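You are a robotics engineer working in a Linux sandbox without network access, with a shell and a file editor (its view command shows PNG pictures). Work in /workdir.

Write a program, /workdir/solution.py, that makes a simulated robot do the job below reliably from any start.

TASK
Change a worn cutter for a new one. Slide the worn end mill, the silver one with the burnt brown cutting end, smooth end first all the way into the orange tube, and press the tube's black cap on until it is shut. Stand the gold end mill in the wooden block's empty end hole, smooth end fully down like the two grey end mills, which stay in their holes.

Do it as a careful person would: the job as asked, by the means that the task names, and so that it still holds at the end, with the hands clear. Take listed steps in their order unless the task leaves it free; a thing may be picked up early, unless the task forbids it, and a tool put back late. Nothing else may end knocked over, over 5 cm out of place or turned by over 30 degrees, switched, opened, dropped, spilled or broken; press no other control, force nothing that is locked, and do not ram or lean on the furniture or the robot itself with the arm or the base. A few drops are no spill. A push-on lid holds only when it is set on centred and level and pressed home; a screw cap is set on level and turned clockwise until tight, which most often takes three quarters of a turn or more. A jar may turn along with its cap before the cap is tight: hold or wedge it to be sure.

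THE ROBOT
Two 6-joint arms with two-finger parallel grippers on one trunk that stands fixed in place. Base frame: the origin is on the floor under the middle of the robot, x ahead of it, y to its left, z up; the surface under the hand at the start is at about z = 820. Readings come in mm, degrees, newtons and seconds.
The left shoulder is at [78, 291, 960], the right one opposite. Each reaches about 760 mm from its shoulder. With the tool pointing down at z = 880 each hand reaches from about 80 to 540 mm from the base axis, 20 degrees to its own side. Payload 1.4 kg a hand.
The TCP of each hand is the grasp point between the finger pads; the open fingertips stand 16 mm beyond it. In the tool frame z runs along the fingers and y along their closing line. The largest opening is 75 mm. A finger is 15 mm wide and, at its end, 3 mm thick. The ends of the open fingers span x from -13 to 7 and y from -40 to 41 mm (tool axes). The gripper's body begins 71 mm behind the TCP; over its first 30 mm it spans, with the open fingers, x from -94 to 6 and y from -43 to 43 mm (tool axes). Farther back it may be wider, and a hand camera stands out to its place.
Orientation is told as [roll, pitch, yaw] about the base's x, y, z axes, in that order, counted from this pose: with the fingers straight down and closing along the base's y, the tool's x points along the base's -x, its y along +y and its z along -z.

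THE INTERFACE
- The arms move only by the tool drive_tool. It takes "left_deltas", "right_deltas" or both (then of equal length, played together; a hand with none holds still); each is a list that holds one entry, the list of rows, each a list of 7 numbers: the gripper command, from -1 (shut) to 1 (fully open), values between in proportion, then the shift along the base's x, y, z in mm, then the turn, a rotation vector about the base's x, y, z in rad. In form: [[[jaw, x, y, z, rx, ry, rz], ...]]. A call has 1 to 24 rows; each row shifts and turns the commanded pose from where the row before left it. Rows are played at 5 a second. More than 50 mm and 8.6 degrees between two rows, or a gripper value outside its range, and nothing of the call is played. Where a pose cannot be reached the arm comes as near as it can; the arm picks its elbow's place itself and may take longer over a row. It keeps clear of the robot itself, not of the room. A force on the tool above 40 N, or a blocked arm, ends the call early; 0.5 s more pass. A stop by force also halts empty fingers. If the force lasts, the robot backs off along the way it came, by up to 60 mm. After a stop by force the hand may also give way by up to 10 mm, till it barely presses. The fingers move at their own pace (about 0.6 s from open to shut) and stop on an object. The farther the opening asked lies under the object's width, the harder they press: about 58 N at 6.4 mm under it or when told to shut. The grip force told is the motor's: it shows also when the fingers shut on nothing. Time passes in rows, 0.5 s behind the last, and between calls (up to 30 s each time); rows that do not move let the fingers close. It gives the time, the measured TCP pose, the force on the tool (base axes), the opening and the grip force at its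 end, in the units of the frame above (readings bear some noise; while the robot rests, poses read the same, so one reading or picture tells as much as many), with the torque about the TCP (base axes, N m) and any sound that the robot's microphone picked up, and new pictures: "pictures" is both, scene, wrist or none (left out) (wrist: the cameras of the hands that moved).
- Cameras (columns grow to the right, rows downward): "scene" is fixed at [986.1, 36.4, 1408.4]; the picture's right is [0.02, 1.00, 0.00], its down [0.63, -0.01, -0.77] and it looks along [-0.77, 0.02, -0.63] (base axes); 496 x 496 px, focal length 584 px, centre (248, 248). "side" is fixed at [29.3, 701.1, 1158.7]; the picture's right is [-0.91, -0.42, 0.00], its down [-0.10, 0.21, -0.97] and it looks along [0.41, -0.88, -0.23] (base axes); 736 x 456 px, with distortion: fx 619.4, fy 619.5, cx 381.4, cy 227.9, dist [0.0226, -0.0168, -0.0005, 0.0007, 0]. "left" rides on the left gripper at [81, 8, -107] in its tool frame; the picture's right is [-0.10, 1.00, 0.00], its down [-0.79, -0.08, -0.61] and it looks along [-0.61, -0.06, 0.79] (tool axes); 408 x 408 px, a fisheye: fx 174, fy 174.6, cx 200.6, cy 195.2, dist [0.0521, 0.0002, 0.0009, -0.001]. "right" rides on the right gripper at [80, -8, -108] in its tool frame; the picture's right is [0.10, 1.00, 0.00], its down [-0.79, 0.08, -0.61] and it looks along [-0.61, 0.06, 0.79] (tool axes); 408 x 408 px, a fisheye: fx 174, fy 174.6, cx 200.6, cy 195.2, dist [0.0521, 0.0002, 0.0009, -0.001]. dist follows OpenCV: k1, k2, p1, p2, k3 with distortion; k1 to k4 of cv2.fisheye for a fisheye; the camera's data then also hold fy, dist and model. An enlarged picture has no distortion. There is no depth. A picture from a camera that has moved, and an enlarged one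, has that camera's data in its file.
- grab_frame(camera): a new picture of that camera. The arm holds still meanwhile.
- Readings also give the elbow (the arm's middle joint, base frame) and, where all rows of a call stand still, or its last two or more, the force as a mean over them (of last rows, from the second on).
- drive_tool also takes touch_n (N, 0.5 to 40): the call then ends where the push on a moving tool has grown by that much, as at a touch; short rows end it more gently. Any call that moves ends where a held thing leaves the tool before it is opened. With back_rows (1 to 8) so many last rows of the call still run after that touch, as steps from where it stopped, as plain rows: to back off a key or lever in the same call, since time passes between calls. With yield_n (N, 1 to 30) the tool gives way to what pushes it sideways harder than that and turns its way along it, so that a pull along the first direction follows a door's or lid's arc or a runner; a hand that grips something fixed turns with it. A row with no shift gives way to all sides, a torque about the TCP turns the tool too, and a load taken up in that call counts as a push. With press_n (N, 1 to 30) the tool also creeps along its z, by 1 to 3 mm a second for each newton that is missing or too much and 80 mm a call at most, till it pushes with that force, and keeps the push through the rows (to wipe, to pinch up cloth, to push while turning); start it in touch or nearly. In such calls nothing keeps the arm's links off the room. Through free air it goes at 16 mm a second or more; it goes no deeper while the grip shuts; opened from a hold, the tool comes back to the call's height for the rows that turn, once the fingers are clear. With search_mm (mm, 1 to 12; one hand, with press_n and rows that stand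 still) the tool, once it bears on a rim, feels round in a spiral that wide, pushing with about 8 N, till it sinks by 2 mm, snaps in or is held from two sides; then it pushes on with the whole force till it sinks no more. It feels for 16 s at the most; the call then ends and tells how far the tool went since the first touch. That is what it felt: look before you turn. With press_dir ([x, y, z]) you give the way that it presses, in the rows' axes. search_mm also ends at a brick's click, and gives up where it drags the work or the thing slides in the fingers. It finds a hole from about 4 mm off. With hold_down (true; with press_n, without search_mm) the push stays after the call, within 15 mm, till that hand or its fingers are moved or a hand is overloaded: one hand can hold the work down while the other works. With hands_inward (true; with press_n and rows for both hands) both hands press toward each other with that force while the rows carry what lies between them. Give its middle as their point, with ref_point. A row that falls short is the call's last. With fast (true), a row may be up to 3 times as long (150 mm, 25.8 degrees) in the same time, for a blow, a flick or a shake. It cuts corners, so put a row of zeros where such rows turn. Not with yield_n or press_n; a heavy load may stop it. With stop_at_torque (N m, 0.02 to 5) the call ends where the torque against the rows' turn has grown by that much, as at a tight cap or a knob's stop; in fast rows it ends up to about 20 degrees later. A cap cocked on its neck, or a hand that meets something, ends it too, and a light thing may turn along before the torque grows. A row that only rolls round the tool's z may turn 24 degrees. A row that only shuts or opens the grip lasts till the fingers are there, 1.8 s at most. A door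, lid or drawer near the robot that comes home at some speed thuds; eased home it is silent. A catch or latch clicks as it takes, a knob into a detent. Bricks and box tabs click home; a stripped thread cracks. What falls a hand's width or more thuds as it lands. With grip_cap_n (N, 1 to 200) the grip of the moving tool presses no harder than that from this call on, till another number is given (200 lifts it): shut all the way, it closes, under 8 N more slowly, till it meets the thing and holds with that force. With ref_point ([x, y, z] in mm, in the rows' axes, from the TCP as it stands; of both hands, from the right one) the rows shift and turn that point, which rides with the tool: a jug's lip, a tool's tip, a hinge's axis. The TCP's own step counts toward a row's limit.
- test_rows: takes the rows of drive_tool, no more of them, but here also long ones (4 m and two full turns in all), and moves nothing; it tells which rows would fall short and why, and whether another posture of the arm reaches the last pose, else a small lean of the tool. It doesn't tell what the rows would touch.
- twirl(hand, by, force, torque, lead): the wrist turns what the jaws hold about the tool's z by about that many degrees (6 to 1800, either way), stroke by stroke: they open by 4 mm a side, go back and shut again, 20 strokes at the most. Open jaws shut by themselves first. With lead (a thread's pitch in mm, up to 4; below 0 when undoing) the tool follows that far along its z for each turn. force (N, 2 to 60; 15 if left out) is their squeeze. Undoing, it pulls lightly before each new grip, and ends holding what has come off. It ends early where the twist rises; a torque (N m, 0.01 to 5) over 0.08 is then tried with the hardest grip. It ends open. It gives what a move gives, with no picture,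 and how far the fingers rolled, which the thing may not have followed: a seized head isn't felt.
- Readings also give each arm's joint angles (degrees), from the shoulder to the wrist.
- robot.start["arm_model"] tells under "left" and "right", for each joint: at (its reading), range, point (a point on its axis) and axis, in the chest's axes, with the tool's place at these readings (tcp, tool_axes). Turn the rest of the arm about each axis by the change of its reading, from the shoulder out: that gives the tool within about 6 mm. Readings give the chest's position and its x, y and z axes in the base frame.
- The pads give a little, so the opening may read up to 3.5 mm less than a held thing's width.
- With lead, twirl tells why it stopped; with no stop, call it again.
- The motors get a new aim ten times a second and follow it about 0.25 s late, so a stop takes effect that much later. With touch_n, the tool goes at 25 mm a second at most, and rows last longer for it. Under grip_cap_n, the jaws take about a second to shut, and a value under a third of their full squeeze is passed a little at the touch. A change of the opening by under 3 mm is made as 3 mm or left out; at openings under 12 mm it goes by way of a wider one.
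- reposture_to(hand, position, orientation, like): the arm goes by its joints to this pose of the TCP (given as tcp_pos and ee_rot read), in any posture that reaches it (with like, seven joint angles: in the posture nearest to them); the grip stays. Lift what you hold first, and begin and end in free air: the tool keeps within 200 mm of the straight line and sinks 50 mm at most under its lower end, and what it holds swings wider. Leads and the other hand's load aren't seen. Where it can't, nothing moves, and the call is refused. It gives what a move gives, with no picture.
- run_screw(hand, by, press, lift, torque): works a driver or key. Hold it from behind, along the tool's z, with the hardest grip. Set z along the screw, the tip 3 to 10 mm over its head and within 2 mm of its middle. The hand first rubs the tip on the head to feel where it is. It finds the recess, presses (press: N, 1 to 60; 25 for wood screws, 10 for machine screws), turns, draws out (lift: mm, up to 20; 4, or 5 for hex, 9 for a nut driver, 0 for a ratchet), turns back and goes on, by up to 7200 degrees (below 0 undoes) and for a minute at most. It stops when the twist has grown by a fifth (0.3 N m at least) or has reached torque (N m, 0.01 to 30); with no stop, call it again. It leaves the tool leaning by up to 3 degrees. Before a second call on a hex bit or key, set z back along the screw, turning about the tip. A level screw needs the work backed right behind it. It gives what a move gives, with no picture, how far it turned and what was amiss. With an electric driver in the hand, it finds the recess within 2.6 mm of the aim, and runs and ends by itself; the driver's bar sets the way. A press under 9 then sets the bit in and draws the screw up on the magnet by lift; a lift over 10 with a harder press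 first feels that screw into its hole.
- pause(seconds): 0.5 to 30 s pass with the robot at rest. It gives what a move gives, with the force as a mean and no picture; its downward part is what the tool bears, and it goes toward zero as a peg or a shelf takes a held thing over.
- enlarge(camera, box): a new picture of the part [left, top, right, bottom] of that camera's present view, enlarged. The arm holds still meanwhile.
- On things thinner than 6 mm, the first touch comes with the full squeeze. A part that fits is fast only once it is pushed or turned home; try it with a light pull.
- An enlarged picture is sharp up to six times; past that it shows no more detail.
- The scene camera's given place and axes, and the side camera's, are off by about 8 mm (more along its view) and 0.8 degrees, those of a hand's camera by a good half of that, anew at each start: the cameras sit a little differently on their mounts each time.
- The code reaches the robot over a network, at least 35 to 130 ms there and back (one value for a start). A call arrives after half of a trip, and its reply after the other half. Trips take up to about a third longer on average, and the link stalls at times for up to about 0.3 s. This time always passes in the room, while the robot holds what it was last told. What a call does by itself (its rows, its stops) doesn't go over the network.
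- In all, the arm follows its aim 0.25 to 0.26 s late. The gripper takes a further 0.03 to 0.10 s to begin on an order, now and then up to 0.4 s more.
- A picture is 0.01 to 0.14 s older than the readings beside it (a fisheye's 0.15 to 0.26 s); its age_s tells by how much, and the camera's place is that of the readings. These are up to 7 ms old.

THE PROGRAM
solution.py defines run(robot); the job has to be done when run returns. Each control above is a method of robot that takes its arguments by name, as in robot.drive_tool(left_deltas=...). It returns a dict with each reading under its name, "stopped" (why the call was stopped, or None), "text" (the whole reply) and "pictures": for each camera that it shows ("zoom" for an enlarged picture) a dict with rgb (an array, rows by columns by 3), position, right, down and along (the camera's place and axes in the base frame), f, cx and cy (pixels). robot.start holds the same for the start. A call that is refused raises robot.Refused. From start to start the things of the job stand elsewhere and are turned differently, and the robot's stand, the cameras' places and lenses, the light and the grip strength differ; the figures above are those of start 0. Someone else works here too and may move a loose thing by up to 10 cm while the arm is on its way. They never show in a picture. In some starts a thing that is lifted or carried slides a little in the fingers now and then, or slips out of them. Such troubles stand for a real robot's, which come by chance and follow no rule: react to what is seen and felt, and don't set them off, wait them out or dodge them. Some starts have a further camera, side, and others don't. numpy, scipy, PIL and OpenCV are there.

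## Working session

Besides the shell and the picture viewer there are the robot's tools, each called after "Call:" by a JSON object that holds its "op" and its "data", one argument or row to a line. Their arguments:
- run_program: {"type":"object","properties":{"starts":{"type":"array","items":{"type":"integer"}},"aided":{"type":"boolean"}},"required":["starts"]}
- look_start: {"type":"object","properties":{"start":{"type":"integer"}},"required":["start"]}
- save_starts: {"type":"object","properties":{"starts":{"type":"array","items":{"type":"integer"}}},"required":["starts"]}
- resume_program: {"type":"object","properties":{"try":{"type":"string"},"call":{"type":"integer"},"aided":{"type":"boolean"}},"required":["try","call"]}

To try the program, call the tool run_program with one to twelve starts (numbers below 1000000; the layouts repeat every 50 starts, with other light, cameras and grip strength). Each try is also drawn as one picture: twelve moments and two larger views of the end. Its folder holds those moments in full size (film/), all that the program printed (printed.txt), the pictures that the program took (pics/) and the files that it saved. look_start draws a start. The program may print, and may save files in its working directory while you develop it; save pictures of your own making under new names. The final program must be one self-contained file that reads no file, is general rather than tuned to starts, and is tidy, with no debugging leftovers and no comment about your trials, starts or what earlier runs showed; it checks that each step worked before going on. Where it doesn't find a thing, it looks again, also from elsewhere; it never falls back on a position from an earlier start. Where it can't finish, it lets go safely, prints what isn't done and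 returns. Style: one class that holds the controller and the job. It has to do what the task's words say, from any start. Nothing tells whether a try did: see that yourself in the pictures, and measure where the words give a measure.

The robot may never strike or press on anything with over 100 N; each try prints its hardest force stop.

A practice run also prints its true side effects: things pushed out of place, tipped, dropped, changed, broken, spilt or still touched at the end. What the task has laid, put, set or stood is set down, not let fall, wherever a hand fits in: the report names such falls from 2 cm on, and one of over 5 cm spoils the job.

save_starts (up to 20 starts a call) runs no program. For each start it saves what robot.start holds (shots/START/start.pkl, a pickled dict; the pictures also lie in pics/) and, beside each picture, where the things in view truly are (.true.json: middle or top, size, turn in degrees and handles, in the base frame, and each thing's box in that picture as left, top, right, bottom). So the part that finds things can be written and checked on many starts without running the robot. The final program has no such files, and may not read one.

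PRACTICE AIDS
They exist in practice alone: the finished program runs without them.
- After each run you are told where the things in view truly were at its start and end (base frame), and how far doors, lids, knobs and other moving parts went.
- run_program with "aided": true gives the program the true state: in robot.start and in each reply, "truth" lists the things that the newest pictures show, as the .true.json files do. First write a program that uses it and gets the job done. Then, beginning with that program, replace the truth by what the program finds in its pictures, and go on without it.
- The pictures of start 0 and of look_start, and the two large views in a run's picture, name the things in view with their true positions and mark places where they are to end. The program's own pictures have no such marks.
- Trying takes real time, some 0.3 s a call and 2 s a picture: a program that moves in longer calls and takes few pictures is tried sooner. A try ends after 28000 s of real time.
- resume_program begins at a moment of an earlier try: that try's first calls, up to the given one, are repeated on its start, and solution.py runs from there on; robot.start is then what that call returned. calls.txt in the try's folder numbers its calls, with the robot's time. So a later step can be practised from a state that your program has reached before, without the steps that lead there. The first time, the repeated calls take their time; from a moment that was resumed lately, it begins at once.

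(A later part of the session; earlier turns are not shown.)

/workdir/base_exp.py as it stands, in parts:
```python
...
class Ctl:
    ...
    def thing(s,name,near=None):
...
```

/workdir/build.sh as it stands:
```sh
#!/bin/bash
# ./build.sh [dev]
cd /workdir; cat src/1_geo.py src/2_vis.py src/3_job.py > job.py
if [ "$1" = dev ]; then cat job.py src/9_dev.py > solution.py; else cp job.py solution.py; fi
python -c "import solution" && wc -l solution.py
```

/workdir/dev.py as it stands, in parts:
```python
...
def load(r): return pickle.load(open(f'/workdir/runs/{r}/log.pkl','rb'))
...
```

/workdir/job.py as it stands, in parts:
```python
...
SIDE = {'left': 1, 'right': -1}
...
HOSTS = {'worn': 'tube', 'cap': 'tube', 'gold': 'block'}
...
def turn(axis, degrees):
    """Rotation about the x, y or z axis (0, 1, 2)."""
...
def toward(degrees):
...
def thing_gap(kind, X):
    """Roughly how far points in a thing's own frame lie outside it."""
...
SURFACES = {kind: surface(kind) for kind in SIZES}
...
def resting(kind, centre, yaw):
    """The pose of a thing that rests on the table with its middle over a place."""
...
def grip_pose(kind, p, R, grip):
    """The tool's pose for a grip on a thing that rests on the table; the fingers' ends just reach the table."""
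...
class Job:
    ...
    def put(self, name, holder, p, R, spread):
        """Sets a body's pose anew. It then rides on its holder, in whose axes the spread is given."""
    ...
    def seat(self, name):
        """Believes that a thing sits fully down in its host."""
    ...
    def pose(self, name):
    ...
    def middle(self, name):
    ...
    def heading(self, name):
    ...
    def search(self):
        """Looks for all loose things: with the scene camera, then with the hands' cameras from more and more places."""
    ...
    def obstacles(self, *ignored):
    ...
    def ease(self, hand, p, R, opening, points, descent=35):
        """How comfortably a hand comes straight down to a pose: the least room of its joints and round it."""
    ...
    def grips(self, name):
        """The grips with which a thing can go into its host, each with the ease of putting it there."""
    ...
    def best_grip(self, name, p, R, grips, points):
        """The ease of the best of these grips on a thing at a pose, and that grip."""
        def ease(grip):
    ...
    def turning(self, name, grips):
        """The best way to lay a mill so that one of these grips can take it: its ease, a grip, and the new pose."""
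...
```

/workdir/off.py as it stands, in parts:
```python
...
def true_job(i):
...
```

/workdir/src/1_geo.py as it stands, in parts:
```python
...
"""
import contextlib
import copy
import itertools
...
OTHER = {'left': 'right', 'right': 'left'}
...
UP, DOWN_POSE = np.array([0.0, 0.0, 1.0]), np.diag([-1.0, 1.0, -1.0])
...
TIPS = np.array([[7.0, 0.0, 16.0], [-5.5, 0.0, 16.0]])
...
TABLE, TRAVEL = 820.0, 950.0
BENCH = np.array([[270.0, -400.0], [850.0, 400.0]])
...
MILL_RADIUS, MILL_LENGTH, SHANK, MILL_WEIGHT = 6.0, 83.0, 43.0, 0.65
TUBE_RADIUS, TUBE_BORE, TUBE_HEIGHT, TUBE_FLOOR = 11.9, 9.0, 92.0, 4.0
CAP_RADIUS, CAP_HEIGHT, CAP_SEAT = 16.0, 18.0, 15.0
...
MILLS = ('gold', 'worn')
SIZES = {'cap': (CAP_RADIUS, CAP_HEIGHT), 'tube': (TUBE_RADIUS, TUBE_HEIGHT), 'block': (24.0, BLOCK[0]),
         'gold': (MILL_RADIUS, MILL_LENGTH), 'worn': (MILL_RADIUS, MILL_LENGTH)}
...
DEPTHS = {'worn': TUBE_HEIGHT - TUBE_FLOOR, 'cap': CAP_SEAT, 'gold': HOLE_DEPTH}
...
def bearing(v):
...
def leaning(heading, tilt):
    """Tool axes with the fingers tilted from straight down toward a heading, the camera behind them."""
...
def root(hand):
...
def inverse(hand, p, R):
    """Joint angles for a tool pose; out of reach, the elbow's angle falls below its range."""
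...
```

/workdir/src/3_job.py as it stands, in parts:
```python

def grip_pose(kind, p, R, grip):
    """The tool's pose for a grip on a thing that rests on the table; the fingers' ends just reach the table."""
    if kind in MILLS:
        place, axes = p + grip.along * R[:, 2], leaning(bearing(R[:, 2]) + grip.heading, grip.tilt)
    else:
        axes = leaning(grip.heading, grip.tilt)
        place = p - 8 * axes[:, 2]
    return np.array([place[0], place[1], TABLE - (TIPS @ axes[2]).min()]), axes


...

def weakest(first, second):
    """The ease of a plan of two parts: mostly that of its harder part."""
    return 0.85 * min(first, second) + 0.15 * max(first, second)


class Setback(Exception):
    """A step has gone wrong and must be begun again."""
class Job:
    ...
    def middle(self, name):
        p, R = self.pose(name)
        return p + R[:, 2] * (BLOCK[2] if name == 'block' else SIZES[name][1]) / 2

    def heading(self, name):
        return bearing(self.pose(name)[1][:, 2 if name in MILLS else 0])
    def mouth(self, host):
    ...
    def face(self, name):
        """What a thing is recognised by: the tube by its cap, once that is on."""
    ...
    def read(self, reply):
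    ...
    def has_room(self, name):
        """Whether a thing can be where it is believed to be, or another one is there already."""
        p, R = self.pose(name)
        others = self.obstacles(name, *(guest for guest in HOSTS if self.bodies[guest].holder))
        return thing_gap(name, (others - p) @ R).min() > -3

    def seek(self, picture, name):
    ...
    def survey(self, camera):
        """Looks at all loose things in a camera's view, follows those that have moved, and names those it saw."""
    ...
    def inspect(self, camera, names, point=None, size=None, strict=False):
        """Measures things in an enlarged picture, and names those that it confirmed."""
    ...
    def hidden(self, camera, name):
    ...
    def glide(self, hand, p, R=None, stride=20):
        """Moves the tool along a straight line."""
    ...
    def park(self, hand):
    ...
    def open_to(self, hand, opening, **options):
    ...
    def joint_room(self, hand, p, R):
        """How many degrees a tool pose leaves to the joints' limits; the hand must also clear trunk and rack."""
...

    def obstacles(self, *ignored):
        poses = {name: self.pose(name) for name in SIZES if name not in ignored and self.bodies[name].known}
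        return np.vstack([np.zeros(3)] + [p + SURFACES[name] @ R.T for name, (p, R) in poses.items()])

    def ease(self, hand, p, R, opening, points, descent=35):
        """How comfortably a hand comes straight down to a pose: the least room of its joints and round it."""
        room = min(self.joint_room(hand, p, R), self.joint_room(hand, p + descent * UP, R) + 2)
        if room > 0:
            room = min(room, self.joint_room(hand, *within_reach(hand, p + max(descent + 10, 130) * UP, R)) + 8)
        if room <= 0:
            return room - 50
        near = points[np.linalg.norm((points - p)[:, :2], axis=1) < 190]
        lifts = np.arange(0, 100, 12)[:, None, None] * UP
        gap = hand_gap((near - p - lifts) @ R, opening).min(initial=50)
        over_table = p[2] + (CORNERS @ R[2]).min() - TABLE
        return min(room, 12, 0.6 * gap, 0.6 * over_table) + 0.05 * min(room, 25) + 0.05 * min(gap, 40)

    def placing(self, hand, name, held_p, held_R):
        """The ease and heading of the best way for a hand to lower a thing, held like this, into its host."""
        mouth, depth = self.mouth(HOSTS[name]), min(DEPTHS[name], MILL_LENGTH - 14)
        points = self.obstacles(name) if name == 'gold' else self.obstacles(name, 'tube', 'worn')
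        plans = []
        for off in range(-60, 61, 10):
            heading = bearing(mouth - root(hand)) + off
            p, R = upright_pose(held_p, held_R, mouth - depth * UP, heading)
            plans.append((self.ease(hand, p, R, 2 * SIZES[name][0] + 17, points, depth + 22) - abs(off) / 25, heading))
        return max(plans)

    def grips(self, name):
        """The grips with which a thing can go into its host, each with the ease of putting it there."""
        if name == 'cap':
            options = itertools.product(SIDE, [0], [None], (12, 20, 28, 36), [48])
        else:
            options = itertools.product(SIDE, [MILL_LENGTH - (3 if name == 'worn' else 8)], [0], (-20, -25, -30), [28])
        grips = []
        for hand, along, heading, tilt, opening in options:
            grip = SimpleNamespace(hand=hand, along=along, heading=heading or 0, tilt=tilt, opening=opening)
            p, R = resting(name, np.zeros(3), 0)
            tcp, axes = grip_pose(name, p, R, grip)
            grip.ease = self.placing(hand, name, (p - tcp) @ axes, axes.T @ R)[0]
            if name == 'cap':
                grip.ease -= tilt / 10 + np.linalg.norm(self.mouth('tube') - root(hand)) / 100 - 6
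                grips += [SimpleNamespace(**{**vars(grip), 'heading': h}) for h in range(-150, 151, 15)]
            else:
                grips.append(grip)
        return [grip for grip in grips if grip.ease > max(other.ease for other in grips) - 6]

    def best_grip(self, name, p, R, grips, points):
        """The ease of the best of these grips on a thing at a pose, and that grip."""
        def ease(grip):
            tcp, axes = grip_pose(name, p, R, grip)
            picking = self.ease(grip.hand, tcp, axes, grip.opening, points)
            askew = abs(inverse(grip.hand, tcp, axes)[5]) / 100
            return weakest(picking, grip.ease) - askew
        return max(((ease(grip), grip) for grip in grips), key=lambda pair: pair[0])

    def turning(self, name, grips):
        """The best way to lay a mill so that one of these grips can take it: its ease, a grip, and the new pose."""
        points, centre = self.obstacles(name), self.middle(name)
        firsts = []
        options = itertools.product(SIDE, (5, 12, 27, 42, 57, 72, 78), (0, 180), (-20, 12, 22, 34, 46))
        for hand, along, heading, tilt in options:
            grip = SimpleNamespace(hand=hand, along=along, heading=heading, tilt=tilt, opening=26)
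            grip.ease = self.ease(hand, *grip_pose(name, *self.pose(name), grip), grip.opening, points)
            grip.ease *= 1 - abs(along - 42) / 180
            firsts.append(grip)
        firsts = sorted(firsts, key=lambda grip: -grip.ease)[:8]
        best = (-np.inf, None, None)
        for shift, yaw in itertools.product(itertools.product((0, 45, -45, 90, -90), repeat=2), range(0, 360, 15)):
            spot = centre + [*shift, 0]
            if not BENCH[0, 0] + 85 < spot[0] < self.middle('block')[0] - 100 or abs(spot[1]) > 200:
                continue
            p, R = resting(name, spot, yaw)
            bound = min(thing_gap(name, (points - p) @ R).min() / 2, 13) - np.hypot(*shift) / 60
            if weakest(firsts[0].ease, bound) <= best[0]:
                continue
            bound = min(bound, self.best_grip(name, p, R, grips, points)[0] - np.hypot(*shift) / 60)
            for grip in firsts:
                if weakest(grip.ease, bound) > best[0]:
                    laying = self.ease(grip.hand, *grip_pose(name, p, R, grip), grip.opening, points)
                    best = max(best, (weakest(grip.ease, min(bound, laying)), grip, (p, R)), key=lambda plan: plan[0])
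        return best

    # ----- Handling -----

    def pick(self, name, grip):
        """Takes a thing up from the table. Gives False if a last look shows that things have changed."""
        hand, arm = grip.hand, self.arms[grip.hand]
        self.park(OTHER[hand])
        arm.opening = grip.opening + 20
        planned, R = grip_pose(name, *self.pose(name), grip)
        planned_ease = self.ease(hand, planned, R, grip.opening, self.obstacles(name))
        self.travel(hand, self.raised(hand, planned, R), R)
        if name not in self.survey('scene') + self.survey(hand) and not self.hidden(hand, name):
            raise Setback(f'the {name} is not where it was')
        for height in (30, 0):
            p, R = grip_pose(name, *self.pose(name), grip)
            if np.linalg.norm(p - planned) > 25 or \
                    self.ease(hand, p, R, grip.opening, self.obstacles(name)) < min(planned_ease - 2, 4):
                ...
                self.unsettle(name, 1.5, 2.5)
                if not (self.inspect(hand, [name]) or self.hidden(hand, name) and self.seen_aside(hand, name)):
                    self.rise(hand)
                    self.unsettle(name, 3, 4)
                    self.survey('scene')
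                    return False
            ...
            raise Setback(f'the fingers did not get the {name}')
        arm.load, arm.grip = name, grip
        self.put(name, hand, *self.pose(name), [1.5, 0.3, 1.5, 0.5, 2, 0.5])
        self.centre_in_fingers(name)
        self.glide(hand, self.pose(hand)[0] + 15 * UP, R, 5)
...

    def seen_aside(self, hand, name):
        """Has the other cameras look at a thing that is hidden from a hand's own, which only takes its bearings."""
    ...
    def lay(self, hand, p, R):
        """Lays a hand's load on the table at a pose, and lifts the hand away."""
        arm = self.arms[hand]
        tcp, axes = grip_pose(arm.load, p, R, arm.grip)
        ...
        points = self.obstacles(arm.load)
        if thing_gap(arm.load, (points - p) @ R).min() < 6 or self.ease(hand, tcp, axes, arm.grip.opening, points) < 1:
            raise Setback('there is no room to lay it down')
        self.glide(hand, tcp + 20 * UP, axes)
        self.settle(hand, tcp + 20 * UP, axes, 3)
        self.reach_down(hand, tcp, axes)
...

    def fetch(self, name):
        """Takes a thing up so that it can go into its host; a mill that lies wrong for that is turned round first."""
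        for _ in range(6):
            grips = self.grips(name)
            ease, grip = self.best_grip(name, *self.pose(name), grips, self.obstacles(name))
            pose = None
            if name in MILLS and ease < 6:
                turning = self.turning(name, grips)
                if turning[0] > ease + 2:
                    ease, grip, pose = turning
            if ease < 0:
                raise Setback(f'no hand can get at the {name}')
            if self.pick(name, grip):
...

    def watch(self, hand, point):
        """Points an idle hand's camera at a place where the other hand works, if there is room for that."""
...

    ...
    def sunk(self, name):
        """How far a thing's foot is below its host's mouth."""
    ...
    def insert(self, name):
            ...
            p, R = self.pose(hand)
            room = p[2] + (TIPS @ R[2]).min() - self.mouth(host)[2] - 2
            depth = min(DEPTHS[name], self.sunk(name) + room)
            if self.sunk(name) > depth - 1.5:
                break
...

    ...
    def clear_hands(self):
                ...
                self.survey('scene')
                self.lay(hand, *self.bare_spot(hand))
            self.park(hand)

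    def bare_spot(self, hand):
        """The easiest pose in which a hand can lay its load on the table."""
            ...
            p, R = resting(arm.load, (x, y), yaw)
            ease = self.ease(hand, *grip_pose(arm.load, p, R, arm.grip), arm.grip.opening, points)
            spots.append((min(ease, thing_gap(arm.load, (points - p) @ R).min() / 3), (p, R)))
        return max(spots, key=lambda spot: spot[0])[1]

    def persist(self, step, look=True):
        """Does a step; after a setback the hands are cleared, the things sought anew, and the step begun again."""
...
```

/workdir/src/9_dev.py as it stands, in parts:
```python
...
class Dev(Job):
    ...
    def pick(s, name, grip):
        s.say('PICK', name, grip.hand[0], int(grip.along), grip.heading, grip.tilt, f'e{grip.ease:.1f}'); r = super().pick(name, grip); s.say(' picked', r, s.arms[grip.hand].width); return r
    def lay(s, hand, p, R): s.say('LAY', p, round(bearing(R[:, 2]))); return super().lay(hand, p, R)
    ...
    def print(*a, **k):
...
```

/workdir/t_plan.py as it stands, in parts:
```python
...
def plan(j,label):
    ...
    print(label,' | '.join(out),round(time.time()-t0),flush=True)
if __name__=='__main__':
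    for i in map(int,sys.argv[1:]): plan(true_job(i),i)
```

```bash
cd /workdir && for d in runs/02[89]* runs/03*; do [ -f $d/trace.txt ] && awk -v d=$d '/lost the/{lost=$NF; sub(/\./,"",lost)} /adopt.*True/{ if ($0 !~ /\[560\. +0\./) { tag=($5==lost)?"LOST":"MOVED"; print d, tag, $0; if ($5==lost) lost="" } }' $d/trace.txt; done | sed -E 's/ +/ /g; s/runs\///' > moved.txt; python - <<'E'
import re,numpy as np
for tag in('MOVED','LOST'):
    print(tag)
    for l in open('/workdir/moved.txt'):
        if tag not in l: continue
        m=re.search(r'(\S+) \S+ \[(\d+).*adopt (\w+) (\w+) True \[(.*?)\] -> \[(.*?)\] (-?\d+)',l)
        a,b=(np.array(m.group(k).split(),float)[:2] for k in(5,6))
        print(m.group(1).replace('_start',':'),m.group(2),m.group(4),a.astype(int),b.astype(int),'d',int(np.linalg.norm(a-b)),'yaw',m.group(7),end=' ; ' if tag=='LOST' else '\n')
E
ls runs | cut -c1-3 | uniq -c | tail -9
```

```text
MOVED
032:10 44 worn [382  47] [421  -4] d 65 yaw 183
032:28 201 gold [456  97] [399 104] d 57 yaw 179
032:3 187 gold [459 153] [517 195] d 71 yaw 189
032:8 65 worn [436  19] [402 104] d 91 yaw 130
033:53 217 gold [413 105] [385  49] d 62 yaw 178
033:62 252 gold [571  83] [619  17] d 80 yaw 190
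033:77 73 worn [381  47] [439 -22] d 91 yaw 158
034:76 44 worn [454  49] [523  55] d 69 yaw 182
034:76 45 worn [454  49] [523  55] d 69 yaw 182
034:76 48 worn [454  49] [523  58] d 69 yaw 188
034:76 49 worn [454  49] [523  56] d 69 yaw 183
035:101 39 block [630  14] [639  -8] d 24 yaw 86
035:101 40 block [630  14] [638  -8] d 24 yaw 86
035:101 46 worn [352  -4] [339  52] d 57 yaw 206
035:105 83 worn [459  62] [521  34] d 67 yaw 192
035:117 68 worn [352  73] [339 142] d 70 yaw 209
035:119 237 gold [509  54] [545  93] d 52 yaw 175
035:157 249 gold [509 100] [534  31] d 73 yaw 176
LOST
032:10 66 worn [417  -7] [425  -5] d 8 yaw 184 ; 032:10 84 worn [419  -8] [523  -5] d 104 yaw 188 ; 032:10 297 gold [451  94] [458  93] d 7 yaw 166 ; 032:15 212 gold [427 117] [424 113] d 4 yaw 167 ; 032:16 85 worn [385  56] [384  58] d 2 yaw 170 ; 032:21 56 worn [456 113] [457 110] d 4 yaw 165 ; 032:21 104 worn [455 114] [456 116] d 2 yaw 76 ; 032:21 272 gold [567 170] [563  84] d 85 yaw 211 ; 032:8 55 worn [385  63] [435  17] d 67 yaw 135 ; 032:8 86 worn [399 102] [441   0] d 111 yaw 123 ; 033:78 55 worn [343  47] [354  63] d 19 yaw 176 ; 034:70 55 worn [399 109] [400 105] d 3 yaw 183 ; 034:73 60 worn [404  95] [366 -56] d 156 yaw 74 ; 034:73 248 gold [519 103] [520 104] d 1 yaw 181 ; 034:73 298 gold [425 108] [424 105] d 3 yaw 166 ; 034:75 240 gold [513 149] [529 147] d 15 yaw 181 ; 034:75 266 gold [533  98] [529 103] d 6 yaw 90 ; 034:76 68 worn [525  52] [525  54] d 1 yaw 177 ; 034:76 87 worn [529  54] [553  69] d 29 yaw 176 ; 035:101 193 gold [468  43] [477  56] d 15 yaw 177 ; 035:101 213 gold [478  59] [484  55] d 7 yaw 177 ; 035:101 261 gold [444  58] [442  76] d 17 yaw 155 ; 035:105 53 worn [448  52] [456  61] d 11 yaw 182 ; 035:105 72 worn [456  59] [459  66] d 7 yaw 188 ; 035:105 132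 worn [480  34] [475  33] d 5 yaw 150 ; 035:117 56 worn [343  49] [352  72] d 24 yaw 178 ; 035:119 55 worn [395  -2] [394   1] d 3 yaw 180 ; 035:119 100 worn [392   1] [348  17] d 46 yaw 80 ; 035:119 286 gold [457  45] [453  47] d 4 yaw 154 ; 035:174 78 worn [389  53] [408 101] d 50 yaw 84 ;       1 027
      1 028
      1 029
      1 030
      1 031
     12 032
      5 033
     12 034
     12 035
```

```bash
cd /workdir && nproc && cp -r src old/src_v4 && cat > t_mc.py <<'E'
from off import *
from multiprocessing import Pool
def scene(seed):
    rng=np.random.default_rng(seed); i=int(rng.integers(30)); j=true_job(i); name=('worn','gold')[seed%2]; drop=seed%4>=2
    if name=='gold': j.seat('worn'); j.seat('cap')
    c0=j.middle(name); pts=j.obstacles(name)
    while True:
        d=rng.uniform(0,150) if drop else rng.uniform(45,100)
        c=c0+d*toward(rng.uniform(0,360)); yaw=rng.uniform(0,360) if drop else 180+rng.uniform(-25,25)
        p,R=resting(name,c,yaw)
        if c[0]>305 and thing_gap(name,(pts-p)@R).min()>(1 if drop else 8) and thing_gap('block',(p+SURFACES[name]@R.T-j.pose('block')[0])@j.pose('block')[1]).min()>(1 if drop else 8): break
    j.put(name,None,p,R,np.zeros(6))
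    return j,name,drop,i
def best(j,name):
    G=j.grips(name); e,g=j.best_grip(name,*j.pose(name),G,j.obstacles(name))
    if e<6:
        T=j.turning(name,G)
        if T[0]>e+2: return T[0]
    return e
def one(seed):
    j,name,drop,i=scene(seed); e=best(j,name); why={}
    if e<2:
        for o in('tube','cap','gold','worn','block'):
            if o==name or j.bodies[o].holder: continue
            old=j.obstacles; ign=[o]+[g for g in HOSTS if j.bodies[g].holder==o]
            j.obstacles=lambda *a: old(*a,*ign)
            why[o]=round(best(j,name),1); del j.obstacles
    return seed,i,name,drop,round(e,1),j.middle(name)[:2].round(),round(j.heading(name)),j.middle('tube')[:2].round(),j.middle('block')[:2].round(),why
if __name__=='__main__':
    with Pool(int(sys.argv[2])) as P: out=P.map(one,range(int(sys.argv[1])),1)
    pickle.dump(out,open('mc.pkl','wb'))
    for k in range(4):
        e=np.array([o[4] for o in out if o[0]%4==k]); print(('worn','gold')[k%2],'drop' if k>=2 else 'moved',len(e),'e<0',(e<0).mean().round(2),'e<2',(e<2).mean().round(2),'e<4',(e<4).mean().round(2))
    for o in out:
        if o[4]<2: print(*o)
E
export OMP_NUM_THREADS=1; time timeout 560 python t_mc.py 16 $(nproc)
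```

```text
2
worn moved 4 e<0 0.0 e<2 0.0 e<4 0.0
gold moved 4 e<0 0.0 e<2 0.0 e<4 0.0
worn drop 4 e<0 0.0 e<2 0.0 e<4 0.0
gold drop 4 e<0 0.0 e<2 0.0 e<4 0.0
real	0m5.992s
user	0m5.242s
sys	0m0.222s
```

```bash
cd /workdir && export OMP_NUM_THREADS=1; time timeout 570 python t_mc.py 600 2 | cut -c1-170 | head -90
```

```text
worn moved 150 e<0 0.0 e<2 0.0 e<4 0.0
gold moved 150 e<0 0.02 e<2 0.02 e<4 0.02
worn drop 150 e<0 0.0 e<2 0.0 e<4 0.0
gold drop 150 e<0 0.07 e<2 0.08 e<4 0.09
51 11 gold True -43.6 [558.  96.] 80 [ 461. -131.] [720.  20.] {'tube': np.float64(-43.6), 'block': np.float64(-43.3)}
91 22 gold True -44.1 [617. -24.] 105 [545.  29.] [720.  70.] {'tube': np.float64(-44.1), 'block': np.float64(-43.9)}
101 9 gold False -1.7 [562.  71.] -162 [549.  25.] [670.  70.] {'tube': np.float64(10.6), 'block': np.float64(-1.7)}
175 22 gold True -1.7 [629. 136.] 16 [545.  29.] [720.  70.] {'tube': np.float64(2.8), 'block': np.float64(-1.7)}
199 12 gold True -45.2 [640. 142.] 48 [ 468. -163.] [720.  70.] {'tube': np.float64(-45.2), 'block': np.float64(-44.4)}
217 22 gold False -3.3 [612.  64.] -171 [545.  29.] [720.  70.] {'tube': np.float64(7.4), 'block': np.float64(-2.9)}
251 2 gold True -46.7 [585. 281.] 134 [499. -51.] [720. 120.] {'tube': np.float64(-46.7), 'block': np.float64(-46.0)}
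261 14 gold False -0.1 [516.  -0.] 164 [477. -17.] [620.  20.] {'tube': np.float64(12.5), 'block': np.float64(0.2)}
275 6 gold True -0.4 [599. -27.] 161 [520. -34.] [720.  70.] {'tube': np.float64(7.5), 'block': np.float64(-0.0)}
279 17 gold True 1.9 [562. 176.] 64 [467.  48.] [620.  70.] {'tube': np.float64(8.3), 'block': np.float64(2.8)}
299 24 gold True -34.8 [565. 110.] -101 [480. -97.] [670.  70.] {'tube': np.float64(-34.8), 'block': np.float64(-34.7)}
323 24 gold True -45.1 [633.  80.] -93 [480. -97.] [670.  70.] {'tube': np.float64(-44.9), 'block': np.float64(-44.4)}
455 21 gold True -46.7 [637. 221.] 1 [434. -65.] [720. 120.] {'tube': np.float64(-46.7), 'block': np.float64(-46.1)}
475 12 gold True -46.9 [640. 159.] -28 [ 468. -163.] [720.  70.] {'tube': np.float64(-46.9), 'block': np.float64(-46.0)}
563 6 gold True -41.3 [633. -14.] -108 [520. -34.] [720.  70.] {'tube': np.float64(-41.2), 'block': np.float64(-41.2)}
real	1m43.112s
user	3m20.780s
sys	0m0.749s
```

```bash
cd /workdir && cat > t_mc2.py <<'E'
from t_mc import *
def firsts(j,name,skews,tilts):
    points=j.obstacles(name); p,R=j.pose(name); out=[]
    for hand,along,heading,tilt,skew in itertools.product(SIDE,(5,12,27,42,57,72,78),(0,180),tilts,skews):
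        g=SimpleNamespace(hand=hand,along=along,heading=heading+skew,tilt=tilt,opening=26+0.5*abs(skew))
        tcp,axes=grip_pose(name,p,R,g); e=j.ease(hand,tcp,axes,g.opening,points)
        if skew:
            for k in(.5,1):
                T=turn(2,k*skew); piv=p+along*R[:,2]
                e=min(e,thing_gap(name,(points-(piv+T@(p-piv)))@(T@R)).min())
        out.append((round(float(e*(1-abs(along-42)/180)),1),hand[0],along,heading,tilt,skew))
    return max(out)
out=pickle.load(open('mc.pkl','rb'))
def s157():
    j=true_job(7); j.seat('worn'); j.seat('cap'); j.put('gold',None,*resting('gold',(537,34),176),np.zeros(6)); return j,'gold'
for o in [None]+out:
    if o is None or o[4]<4:
        j,name=scene(o[0])[:2] if o else s157()
        T=(-20,12,22,34,46)
        print(o and (o[0],float(o[4]),o[5],o[6]),'| tilts',firsts(j,name,[0],(-30,-20,-10,0,6,12,17,22,28,34,40,46,54,62)),'| 25',firsts(j,name,[-25,25],T),'| 45',firsts(j,name,[-45,45],T+(58,)))
E
export OMP_NUM_THREADS=1; time python t_mc2.py
```

```text
None | tilts (0.0, 'l', 12, 180, 28, 0) | 25 (-2.0, 'l', 5, 180, 46, -25) | 45 (0.5, 'l', 78, 180, 46, -45)
(51, -43.6, array([558.,  96.]), 80) | tilts (6.0, 'r', 12, 0, 46, 0) | 25 (14.8, 'l', 42, 180, 34, 25) | 45 (15.1, 'l', 42, 180, 34, 45)
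(91, -44.1, array([617., -24.]), 105) | tilts (-5.2, 'l', 78, 180, 54, 0) | 25 (-5.8, 'l', 42, 180, 46, 25) | 45 (6.9, 'r', 42, 0, 46, -45)
(101, -1.7, array([562.,  71.]), -162) | tilts (-3.5, 'r', 78, 180, 46, 0) | 25 (0.4, 'l', 78, 180, 46, -25) | 45 (2.9, 'l', 78, 180, 46, -45)
(135, 2.9, array([493.,  25.]), -5) | tilts (2.0, 'r', 5, 0, 46, 0) | 25 (5.3, 'r', 5, 180, -20, -25) | 45 (1.9, 'l', 27, 0, 46, -45)
(175, -1.7, array([629., 136.]), 16) | tilts (13.9, 'l', 42, 0, 40, 0) | 25 (14.4, 'l', 42, 0, 34, -25) | 45 (14.4, 'l', 42, 0, 34, -45)
(199, -45.2, array([640., 142.]), 48) | tilts (-12.7, 'r', 5, 0, 62, 0) | 25 (6.8, 'l', 42, 0, 46, -25) | 45 (12.3, 'l', 27, 0, 34, -45)
(217, -3.3, array([612.,  64.]), -171) | tilts (-3.9, 'l', 27, 180, 40, 0) | 25 (4.6, 'l', 5, 180, 46, -25) | 45 (4.6, 'l', 5, 180, 46, -45)
(251, -46.7, array([585., 281.]), 134) | tilts (-53.6, 'l', 5, 0, 0, 0) | 25 (7.1, 'l', 12, 180, 22, 25) | 45 (11.7, 'l', 5, 180, 34, 45)
(261, -0.1, array([516.,  -0.]), 164) | tilts (-0.1, 'l', 12, 180, 28, 0) | 25 (-0.8, 'r', 78, 0, -20, -25) | 45 (-0.2, 'l', 78, 180, 46, -45)
(275, -0.4, array([599., -27.]), 161) | tilts (-1.5, 'l', 27, 180, 46, 0) | 25 (-2.1, 'l', 42, 180, 46, -25) | 45 (4.2, 'r', 5, 180, 46, 45)
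(279, 1.9, array([562., 176.]), 64) | tilts (10.5, 'l', 42, 180, -20, 0) | 25 (10.9, 'l', 5, 180, 34, 25) | 45 (12.0, 'l', 72, 0, 34, -45)
(299, -34.8, array([565., 110.]), -101) | tilts (-4.2, 'r', 57, 180, 54, 0) | 25 (11.8, 'l', 5, 0, 34, 25) | 45 (14.7, 'l', 42, 0, 34, 45)
(323, -45.1, array([633.,  80.]), -93) | tilts (-54.2, 'r', 5, 180, 62, 0) | 25 (-3.6, 'l', 5, 0, 46, 25) | 45 (-1.5, 'l', 5, 0, 46, 45)
(455, -46.7, array([637., 221.]), 1) | tilts (15.1, 'l', 42, 0, 40, 0) | 25 (14.6, 'l', 42, 0, 34, -25) | 45 (12.2, 'l', 12, 0, 34, 45)
(475, -46.9, array([640., 159.]), -28) | tilts (14.8, 'l', 42, 0, 40, 0) | 25 (13.5, 'l', 27, 0, 34, 25) | 45 (12.6, 'l', 27, 0, 34, 45)
(563, -41.3, array([633., -14.]), -108) | tilts (-4.2, 'r', 78, 180, 54, 0) | 25 (6.0, 'r', 42, 180, 46, -25) | 45 (3.3, 'r', 57, 180, 46, -45)
real	0m5.636s
user	0m5.434s
sys	0m0.088s
```

```bash
cd /workdir && python - <<'E'
s=open('src/3_job.py').read()
def rep(a,b,n=1):
    global s
    assert s.count(a)==n,(s.count(a),a)
    s=s.replace(a,b)
rep('''def grip_pose(kind, p, R, grip):
    """The tool's pose for a grip on a thing that rests on the table; the fingers' ends just reach the table."""
    if kind in MILLS:
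        place, axes = p + grip.along * R[:, 2], leaning(bearing(R[:, 2]) + grip.heading, grip.tilt)
    else:
        axes = leaning(grip.heading, grip.tilt)
        place = p - 8 * axes[:, 2]
    return np.array([place[0], place[1], TABLE - (TIPS @ axes[2]).min()]), axes
''','''Grip = collections.namedtuple('Grip', 'hand along heading tilt opening skew ease', defaults=(0, np.inf))


def grip_pose(kind, p, R, grip):
    """The tool's pose for a grip on a thing that rests on the table.

    The fingers' ends come down to the table beside a mill, and to the grip's height on an upright thing."""
    if kind in MILLS:
        axes = leaning(bearing(R[:, 2]) + grip.heading + grip.skew, grip.tilt)
        place, level = p + grip.along * R[:, 2], TABLE
    else:
        axes = leaning(grip.heading, grip.tilt)
        place, level = p - 8 * axes[:, 2], TABLE + grip.along
    return np.array([place[0], place[1], level - (TIPS @ axes[2]).min()]), axes


def swung(p, R, grip):
    """The pose into which the closing fingers swing a mill that they take askew."""
    pivot, swing = p + grip.along * R[:, 2], turn(2, grip.skew)
    return pivot + swing @ (p - pivot), swing @ R


def squared(grip):
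    """What a grip has become once the fingers have closed."""
    return grip._replace(skew=0, opening=grip.opening - abs(grip.skew) / 2)
''')
rep('''    def obstacles(self, *ignored):
        poses = {name: self.pose(name) for name in SIZES if name not in ignored and self.bodies[name].known}
''','''    def obstacles(self, *ignored):
        """Points all over the things, other than these and what sits in them."""
        poses = {name: self.pose(name) for name in SIZES
                 if self.bodies[name].known and not {name, self.bodies[name].holder} & set(ignored)}
''')
rep("self.obstacles(name, 'tube', 'worn')","self.obstacles(name, 'tube')")
a=s.index("    def grips(self, name):"); b=s.index("    # ----- Handling -----")
s=s[:a]+'''    def grips(self, name):
        """The grips with which a thing can go into its host, each with the ease of putting it there."""
        if name == 'cap':
            options = itertools.product(SIDE, [0], [0], (12, 20, 28, 36), [48])
        else:
            options = itertools.product(SIDE, [MILL_LENGTH - (3 if name == 'worn' else 8)], [0], (-20, -25, -30), [28])
        grips = []
        for grip in itertools.starmap(Grip, options):
            p, R = resting(name, np.zeros(3), 0)
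            tcp, axes = grip_pose(name, p, R, grip)
            ease = self.placing(grip.hand, name, (p - tcp) @ axes, axes.T @ R)[0]
            if name == 'cap':
                ease -= grip.tilt / 10 + np.linalg.norm(self.mouth('tube') - root(grip.hand)) / 100 - 6
            headings = range(-150, 151, 15) if name == 'cap' else [0]
            grips += [grip._replace(heading=heading, ease=ease) for heading in headings]
        return [grip for grip in grips if grip.ease > max(other.ease for other in grips) - 6]

    def grip_ease(self, name, p, R, grip, points):
        return self.ease(grip.hand, *grip_pose(name, p, R, grip), grip.opening, points)

    def best_grip(self, name, p, R, grips, points):
        """The ease of the best of these grips on a thing at a pose, and that grip."""
        def ease(grip):
            roll = inverse(grip.hand, *grip_pose(name, p, R, grip))[5]
            return weakest(self.grip_ease(name, p, R, grip, points), grip.ease) - abs(roll) / 100
        return max((ease(grip), grip) for grip in grips)

    def passing_grips(self, name, skews, points):
        """The easiest grips for merely moving a mill; its middle is preferred."""
        grips, pose = [], self.pose(name)
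        options = itertools.product(SIDE, (5, 12, 27, 42, 57, 72, 78), (0, 180), (-20, 12, 22, 34, 46), skews)
        for hand, along, heading, tilt, skew in options:
            grip = Grip(hand, along, heading, tilt, 26 + abs(skew) / 2, skew)
            ease = self.grip_ease(name, *pose, grip, points) - abs(skew) / 20
            if skew:
                ease = min(ease, *(room(name, *swung(*pose, grip._replace(skew=k * skew)), points) for k in (0.5, 1)))
            grips.append(grip._replace(ease=ease * (1 - abs(along - 42) / 180)))
        return sorted(grips, key=lambda grip: -grip.ease)[:8]

    def turning(self, name, grips, skews):
        """The best way to lay a mill so that one of these grips can take it: its ease, a grip, and the new pose."""
        points, best = self.obstacles(name), (-np.inf, None, None)
        firsts = self.passing_grips(name, skews, points)
        low, high = [BENCH[0, 0] + 85, -200], [self.middle('block')[0] - 100, 200]
        centre = np.clip(self.middle(name)[:2], low, high)
        for shift, yaw in itertools.product(itertools.product((0, 45, -45, 90, -90), repeat=2), range(0, 360, 15)):
            if (centre + shift < low).any() or (centre + shift > high).any():
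                continue
            p, R = resting(name, centre + shift, yaw)
            bound = min(room(name, p, R, points) / 2, 13) - np.hypot(*shift) / 60
            if weakest(firsts[0].ease, bound) <= best[0]:
                continue
            bound = min(bound, self.best_grip(name, p, R, grips, points)[0] - np.hypot(*shift) / 60)
            for grip in firsts:
                if weakest(grip.ease, bound) > best[0]:
                    laying = self.grip_ease(name, p, R, squared(grip), points)
                    best = max(best, (weakest(grip.ease, min(bound, laying)), grip, (p, R)), key=lambda plan: plan[0])
        return best

    def taking(self, name):
        """The best way to take a thing up: its ease, a grip, and the pose in which it must first be laid, if any."""
        grips = self.grips(name)
        best = (*self.best_grip(name, *self.pose(name), grips, self.obstacles(name)), None)
        for skews, enough in (([0], 6), ([-45, -25, 25, 45], 4)):
            if name in MILLS and best[0] < enough:
                turning = self.turning(name, grips, skews)
                best = turning if turning[0] > best[0] + 2 else best
        return best

    def making_way(self, name):
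        """The best way to set the tube aside for a thing: the ease of it all, a grip, and the tube's new pose."""
        tube, (p, R), points = self.bodies['tube'], self.pose('tube'), self.obstacles('tube')
        options = itertools.product(SIDE, [TUBE_HEIGHT - CAP_SEAT], range(-120, 121, 20), (12, 24, 36), [48])
        grips = [grip._replace(ease=self.grip_ease('tube', p, R, grip, points))
                 for grip in itertools.starmap(Grip, options)]
        plans = []
        for angle in range(0, 360, 30):
            tube.p = place = p + 40 * toward(angle)
            ease, grip = self.best_grip('tube', place, R, grips, points)
            ease = min(ease, *(room('tube', at, R, points) for at in (place, (p + place) / 2)))
            plans.append((min(ease, self.taking(name)[0]) if ease > 0 else ease, grip, (place, R)))
        tube.p = p
        return max(plans, key=lambda plan: plan[0])

'''+s[b:]
rep('''def weakest(first, second):''','''def room(kind, p, R, points):
    """How far a thing at a pose stays from the nearest of these points."""
    return thing_gap(kind, (points - p) @ R).min()


def weakest(first, second):''')
rep('''        p, R = self.pose(name)
        others = self.obstacles(name, *(guest for guest in HOSTS if self.bodies[guest].holder))
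        return thing_gap(name, (others - p) @ R).min() > -3
''','''        others = self.obstacles(name, *(guest for guest in HOSTS if self.bodies[guest].holder))
        return room(name, *self.pose(name), others) > -3
''')
# ease(): local name clash with room()
a=s.index("    def ease(self, hand, p, R, opening, points, descent=35):"); b=s.index("    def placing(self")
blk=s[a:b]
blk=blk.replace("        room = min(self.joint_room(hand, p, R)","        leeway = min(self.joint_room(hand, p, R)").replace("if room > 0:","if leeway > 0:").replace("room = min(room, ","leeway = min(leeway, ").replace("if room <= 0:","if leeway <= 0:").replace("return room - 50","return leeway - 50").replace("return min(room, 12,","return min(leeway, 12,").replace("min(room, 25)","min(leeway, 25)")
s=s[:a]+blk+s[b:]
rep('''            room = p[2] + (TIPS @ R[2]).min() - self.mouth(host)[2] - 2
            depth = min(DEPTHS[name], self.sunk(name) + room)
''','''            headroom = p[2] + (TIPS @ R[2]).min() - self.mouth(host)[2] - 2
            depth = min(DEPTHS[name], self.sunk(name) + headroom)
''')
rep('''        hand, arm = grip.hand, self.arms[grip.hand]
        self.park(OTHER[hand])
''','''        hand, arm, face = grip.hand, self.arms[grip.hand], self.face(name)
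        self.park(OTHER[hand])
''')
rep('''if not (self.inspect(hand, [name]) or self.hidden(hand, name) and self.seen_aside(hand, name)):''','''if not (self.inspect(hand, [face]) or self.hidden(hand, name) and self.seen_aside(hand, name)):''')
rep('''        self.inspect(hand, [name])
        self.open_to(hand, 0, rest=6, grip_cap_n=200 if name in MILLS else 22)
        if abs(arm.width - 2 * SIZES[name][0] + 1.5) > 3:
''','''        self.inspect(hand, [face])
        self.open_to(hand, 0, rest=6, grip_cap_n=200 if name in MILLS else 22)
        if abs(arm.width - 2 * SIZES[face][0] + 1.5) > 3:
''')
rep('''        arm.load, arm.grip = name, grip
        self.put(name, hand, *self.pose(name), [1.5, 0.3, 1.5, 0.5, 2, 0.5])
''','''        arm.load, arm.grip = name, squared(grip)
        self.put(name, hand, *swung(*self.pose(name), grip), [1.5, 0.3, 1.5, 0.5, 2, 0.5])
''')
rep('''        """Lays a hand's load on the table at a pose, and lifts the hand away."""
''','''        """Carries a hand's load over the bench to a pose, and lays it there if there still is room."""
''')
rep('''        if thing_gap(arm.load, (points - p) @ R).min() < 6 or self.ease(hand, tcp, axes, arm.grip.opening, points) < 1:
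            raise Setback('there is no room to lay it down')
        self.glide(hand, tcp + 20 * UP, axes)
''','''        if room(arm.load, p, R, points) < 6 or self.grip_ease(arm.load, p, R, arm.grip, points) < 1:
            raise Setback('there is no room to lay it down')
        self.set_down(hand, p, R)

    def set_down(self, hand, p, R):
        """Sets a hand's load on the table at a pose close by, and lifts the hand away."""
        arm = self.arms[hand]
        tcp, axes = grip_pose(arm.load, p, R, arm.grip)
        self.glide(hand, tcp + 20 * UP, axes)
''')
rep('''        """Takes a thing up so that it can go into its host; a mill that lies wrong for that is turned round first."""
        for _ in range(6):
            grips = self.grips(name)
            ease, grip = self.best_grip(name, *self.pose(name), grips, self.obstacles(name))
            pose = None
            if name in MILLS and ease < 6:
                turning = self.turning(name, grips)
                if turning[0] > ease + 2:
                    ease, grip, pose = turning
            if ease < 0:
''','''        """Takes a thing up so that it can go into its host.

        A mill that lies wrong for that is turned round first, and the tube is set aside if it is in the way."""
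        for _ in range(6):
            ease, grip, pose = self.taking(name)
            if ease < 3 and self.set_tube_aside(name, max(ease + 2, 2)):
                continue
            if ease < 0:
''')
rep('''    def watch(self, hand, point):''','''    def set_tube_aside(self, name, least):
        """Moves the tube a little, if a thing can then be taken with at least this ease. Tells whether that is so."""
        ease, grip, pose = self.making_way(name)
        if ease >= least and self.pick('tube', grip):
            self.set_down(grip.hand, *pose)
            if 'tube' not in self.survey(grip.hand) + self.survey('scene'):
                raise Setback('the tube is not where it was set down')
        return ease >= least

    def watch(self, hand, point):''')
rep('''            ease = self.ease(hand, *grip_pose(arm.load, p, R, arm.grip), arm.grip.opening, points)
            spots.append((min(ease, thing_gap(arm.load, (points - p) @ R).min() / 3), (p, R)))
''','''            ease = self.grip_ease(arm.load, p, R, arm.grip, points)
            spots.append((min(ease, room(arm.load, p, R, points) / 3), (p, R)))
''')
open('src/3_job.py','w').write(s)
g=open('src/1_geo.py').read().replace("import contextlib\n","import collections\nimport contextlib\n"); open('src/1_geo.py','w').write(g)
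d=open('src/9_dev.py').read().replace("grip.heading, grip.tilt, f'e","grip.heading, grip.tilt, grip.skew, f'e"); open('src/9_dev.py','w').write(d)
E
./build.sh dev; awk 'length>120{print FILENAME": "FNR}' src/[123]*.py; grep -n "room\b" src/3_job.py | grep -v joint_room | cut -c1-140
cat > t_mc3.py <<'E'
from t_mc import *
from t_mc import scene
out=pickle.load(open('mc.pkl','rb'))
def s157():
    j=true_job(7); j.seat('worn'); j.seat('cap'); j.put('gold',None,*resting('gold',(537,34),176),np.zeros(6)); return j,'gold'
def show(P): e,g,pose=P; return f"{e:.1f} {g.hand[0]} {g.along} {g.heading} {g.tilt} sk{g.skew} e{g.ease:.1f} -> {pose and pose[0].round()}"
for o in [None]+out:
    if o is None or o[4]<4:
        j,name=scene(o[0])[:2] if o else s157(); t=time.time()
        P=j.taking(name); print(o and (o[0],float(o[4]),o[5],o[6]),show(P),'| TUBE',P[0]<3 and (show(j.making_way(name)),j.middle('tube').round()),round(time.time()-t,1))
E
export OMP_NUM_THREADS=1; python t_mc3.py
```

```text
1723 solution.py
38:def room(kind, p, R, points):
418:    def has_room(self, name):
421:        return room(name, *self.pose(name), others) > -3
431:                if len(self.inspect(picture['camera'], parts, strict=True)) == len(parts) and self.has_room(name):
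650:        """How comfortably a hand comes straight down to a pose: the least room of its joints and round it."""
708:                ease = min(ease, *(room(name, *swung(*pose, grip._replace(skew=k * skew)), points) for k in (0.5, 1)))
722:            bound = min(room(name, p, R, points) / 2, 13) - np.hypot(*shift) / 60
752:            ease = min(ease, *(room('tube', at, R, points) for at in (place, (p + place) / 2)))
817:        """Carries a hand's load over the bench to a pose, and lays it there if there still is room."""
824:        if room(arm.load, p, R, points) < 6 or self.grip_ease(arm.load, p, R, arm.grip, points) < 1:
825:            raise Setback('there is no room to lay it down')
869:        """Points an idle hand's camera at a place where the other hand works, if there is room for that."""
1032:            headroom = p[2] + (TIPS @ R[2]).min() - self.mouth(host)[2] - 2
1033:            depth = min(DEPTHS[name], self.sunk(name) + headroom)
1173:            spots.append((min(ease, room(arm.load, p, R, points) / 3), (p, R)))
None -0.6 l 5 180 34 sk0 e-1.7 -> [487. 113. 826.] | TUBE ('8.4 l 77.0 -40 36 sk0 e14.8 -> [466. -12. 820.]', array([501.,   8., 866.])) 6.2
(51, -43.6, array([558.,  96.]), 80) 8.3 l 42 180 34 sk25 e13.6 -> [549. -15. 826.] | TUBE False 0.7
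(91, -44.1, array([617., -24.]), 105) -0.4 r 12 0 46 sk-45 e4.5 -> [527. -20. 826.] | TUBE ('3.8 l 77.0 0 36 sk0 e14.8 -> [545.  69. 820.]', array([545.,  29., 866.])) 7.9
(101, -1.7, array([562.,  71.]), -162) 2.2 l 78 180 46 sk-45 e1.1 -> [508.   6. 826.] | TUBE ('7.8 l 77.0 -40 36 sk0 e14.7 -> [549. -15. 820.]', array([549.,  25., 866.])) 6.3
(135, 2.9, array([493.,  25.]), -5) 2.9 l 5 0 46 sk0 e2.0 -> [392.  20. 826.] | TUBE ('11.0 r 77.0 20 36 sk0 e15.2 -> [517. -17. 820.]', array([477., -17., 866.])) 7.4
(175, -1.7, array([629., 136.]), 16) -1.0 l 12 0 34 sk0 e9.9 -> [530.  87. 826.] | TUBE ('5.9 r 77.0 40 36 sk0 e13.2 -> [565.  -6. 820.]', array([545.,  29., 866.])) 8.9
(199, -45.2, array([640., 142.]), 48) 1.9 l 12 0 34 sk-45 e10.3 -> [530.  93. 826.] | TUBE ('2.4 r 77.0 20 36 sk0 e15.2 -> [ 428. -163.  820.]', array([ 468., -163.,  866.])) 9.1
(217, -3.3, array([612.,  64.]), -171) 3.8 l 5 180 46 sk-25 e3.6 -> [567.  68. 826.] | TUBE False 0.7
(251, -46.7, array([585., 281.]), 134) 7.5 l 5 180 34 sk45 e9.9 -> [561. 236. 826.] | TUBE False 0.6
(261, -0.1, array([516.,  -0.]), 164) -0.1 l 5 180 34 sk0 e-1.8 -> [466.  79. 826.] | TUBE ('8.1 r 77.0 40 36 sk0 e15.2 -> [442. -37. 820.]', array([477., -17., 866.])) 6.3
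(275, -0.4, array([599., -27.]), 161) 3.0 r 5 180 46 sk45 e2.4 -> [509. -75. 826.] | TUBE ('6.3 r 77.0 40 36 sk0 e14.7 -> [485. -14. 820.]', array([520., -34., 866.])) 7.9
(279, 1.9, array([562., 176.]), 64) 5.6 l 72 0 34 sk0 e6.3 -> [409.  95. 826.] | TUBE False 0.7
(299, -34.8, array([565., 110.]), -101) 8.7 l 57 180 34 sk-45 e11.4 -> [511.  -1. 826.] | TUBE False 1.2
(323, -45.1, array([633.,  80.]), -93) -2.1 l 78 0 46 sk45 e-3.4 -> [536. 210. 826.] | TUBE ('-1.6 r 77.0 20 36 sk0 e15.2 -> [ 480. -137.  820.]', array([480., -97., 866.])) 18.7
(455, -46.7, array([637., 221.]), 1) 3.9 l 57 0 34 sk0 e10.9 -> [541. 240. 826.] | TUBE False 0.6
(475, -46.9, array([640., 159.]), -28) -36.1 l 42 0 34 sk0 e13.5 -> [530. 111. 826.] | TUBE ('-36.1 r 77.0 20 36 sk0 e15.2 -> [ 508. -163.  820.]', array([ 468., -163.,  866.])) 7.5
(563, -41.3, array([633., -14.]), -108) 4.9 r 42 180 46 sk-25 e4.8 -> [530. -63. 826.] | TUBE False 0.6
```

```bash
cd /workdir && python - <<'E'
s=open('src/3_job.py').read()
def rep(a,b,n=1):
    global s
    assert s.count(a)==n,(s.count(a),a)
    s=s.replace(a,b)
rep('''    def turning(self, name, grips, skews):''','''    def turning(self, name, grips):''')
rep('''        points, best = self.obstacles(name), (-np.inf, None, None)
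        firsts = self.passing_grips(name, skews, points)
        low, high = [BENCH[0, 0] + 85, -200], [self.middle('block')[0] - 100, 200]
        centre = np.clip(self.middle(name)[:2], low, high)
''','''        points, centre = self.obstacles(name), self.middle(name)
        firsts, best = self.passing_grips(name, [0], points), (-np.inf, None, None)
''')
rep('''            if (centre + shift < low).any() or (centre + shift > high).any():
                continue
            p, R = resting(name, centre + shift, yaw)
''','''            spot = centre + [*shift, 0]
            if not BENCH[0, 0] + 85 < spot[0] < self.middle('block')[0] - 100 or abs(spot[1]) > 200:
                continue
            p, R = resting(name, spot, yaw)
''')
rep("laying = self.grip_ease(name, p, R, squared(grip), points)","laying = self.grip_ease(name, p, R, grip, points)")
a=s.index("    def bare_spot(self, hand):"); b=s.index("    def persist(self")
s=s[:a]+s[b:]
rep("self.lay(hand, *self.bare_spot(hand))","self.lay(hand, *self.bare_spot(self.arms[hand].load, self.arms[hand].grip)[1])")
a=s.index("    def taking(self, name):"); b=s.index("    def making_way(self")
s=s[:a]+'''    def bare_spot(self, name, grip):
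        """The easiest way to lay a thing on the table with a grip: its ease, and the pose."""
        points, spots = self.obstacles(name), []
        for x, y, yaw in itertools.product(range(360, 540, 40), range(-160, 161, 40), range(0, 360, 30)):
            p, R = resting(name, (x, y), yaw)
            spots.append((min(self.grip_ease(name, p, R, grip, points), room(name, p, R, points) / 3), (p, R)))
        return max(spots, key=lambda spot: spot[0])

    def retrieving(self, name, grips):
        """The best way to bring a mill from an awkward place to a bare one: its ease, a grip, and the new pose."""
        grip = self.passing_grips(name, (0, -25, 25, -45, 45), self.obstacles(name))[0]
        ease, pose = self.bare_spot(name, squared(grip))
        return min(ease, grip.ease, max(final.ease for final in grips)), grip, pose

    def taking(self, name):
        """The best way to take a thing up: its ease, a grip, and the pose in which it must first be laid, if any."""
        grips = self.grips(name)
        best = (*self.best_grip(name, *self.pose(name), grips, self.obstacles(name)), None)
        for detour, enough in ((self.turning, 6), (self.retrieving, 4)):
            if name in MILLS and best[0] < enough:
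                plan = detour(name, grips)
                best = plan if plan[0] > best[0] + 2 else best
        return best

'''+s[b:]
open('src/3_job.py','w').write(s)
E
./build.sh dev; export OMP_NUM_THREADS=1; python t_mc3.py
```

```text
1726 solution.py
None -0.6 l 5 180 34 sk0 e-1.7 -> [487. 113. 826.] | TUBE ('8.4 l 77.0 -40 36 sk0 e14.8 -> [466. -12. 820.]', array([501.,   8., 866.])) 6.4
(51, -43.6, array([558.,  96.]), 80) 9.3 l 42 180 34 sk25 e13.6 -> [ 360. -122.  826.] | TUBE False 0.7
(91, -44.1, array([617., -24.]), 105) 4.7 r 27 0 46 sk-45 e4.7 -> [ 324. -139.  826.] | TUBE False 0.7
(101, -1.7, array([562.,  71.]), -162) 1.1 l 78 180 46 sk-45 e1.1 -> [ 360. -202.  826.] | TUBE ('7.8 l 77.0 -40 36 sk0 e14.7 -> [549. -15. 820.]', array([549.,  25., 866.])) 6.4
(135, 2.9, array([493.,  25.]), -5) 2.9 l 5 0 46 sk0 e2.0 -> [392.  20. 826.] | TUBE ('11.0 r 77.0 20 36 sk0 e15.2 -> [517. -17. 820.]', array([477., -17., 866.])) 7.5
(175, -1.7, array([629., 136.]), 16) 8.2 l 42 0 34 sk-25 e13.2 -> [ 339. -124.  826.] | TUBE False 0.7
(199, -45.2, array([640., 142.]), 48) 8.2 l 12 0 34 sk-45 e10.3 -> [ 339. -124.  826.] | TUBE False 0.5
(217, -3.3, array([612.,  64.]), -171) 3.6 l 5 180 46 sk-25 e3.6 -> [ 360. -202.  826.] | TUBE False 0.8
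(251, -46.7, array([585., 281.]), 134) 8.0 l 5 180 34 sk45 e9.9 -> [ 360. -122.  826.] | TUBE False 0.5
(261, -0.1, array([516.,  -0.]), 164) -0.1 l 5 180 34 sk0 e-1.8 -> [466.  79. 826.] | TUBE ('8.1 r 77.0 40 36 sk0 e15.2 -> [442. -37. 820.]', array([477., -17., 866.])) 6.3
(275, -0.4, array([599., -27.]), 161) 2.4 r 5 180 46 sk45 e2.4 -> [ 396. -181.  826.] | TUBE ('7.3 r 77.0 40 36 sk0 e14.7 -> [485. -14. 820.]', array([520., -34., 866.])) 8.8
(279, 1.9, array([562., 176.]), 64) 10.5 l 42 180 -20 sk0 e10.5 -> [339. 124. 826.] | TUBE False 0.9
(299, -34.8, array([565., 110.]), -101) 12.3 l 42 0 34 sk45 e12.5 -> [ 339. -124.  826.] | TUBE False 1.0
(323, -45.1, array([633.,  80.]), -93) -3.3 l 5 0 46 sk45 e-3.3 -> [ 339. -124.  826.] | TUBE ('-3.3 r 77.0 20 36 sk0 e15.2 -> [520. -97. 820.]', array([480., -97., 866.])) 9.1
(455, -46.7, array([637., 221.]), 1) 8.0 l 42 0 34 sk0 e14.8 -> [318.  40. 826.] | TUBE False 0.6
(475, -46.9, array([640., 159.]), -28) 8.2 l 42 0 34 sk0 e13.5 -> [339. -84. 826.] | TUBE False 0.6
(563, -41.3, array([633., -14.]), -108) 4.8 r 42 180 46 sk-25 e4.8 -> [ 396. -181.  826.] | TUBE False 0.6
```

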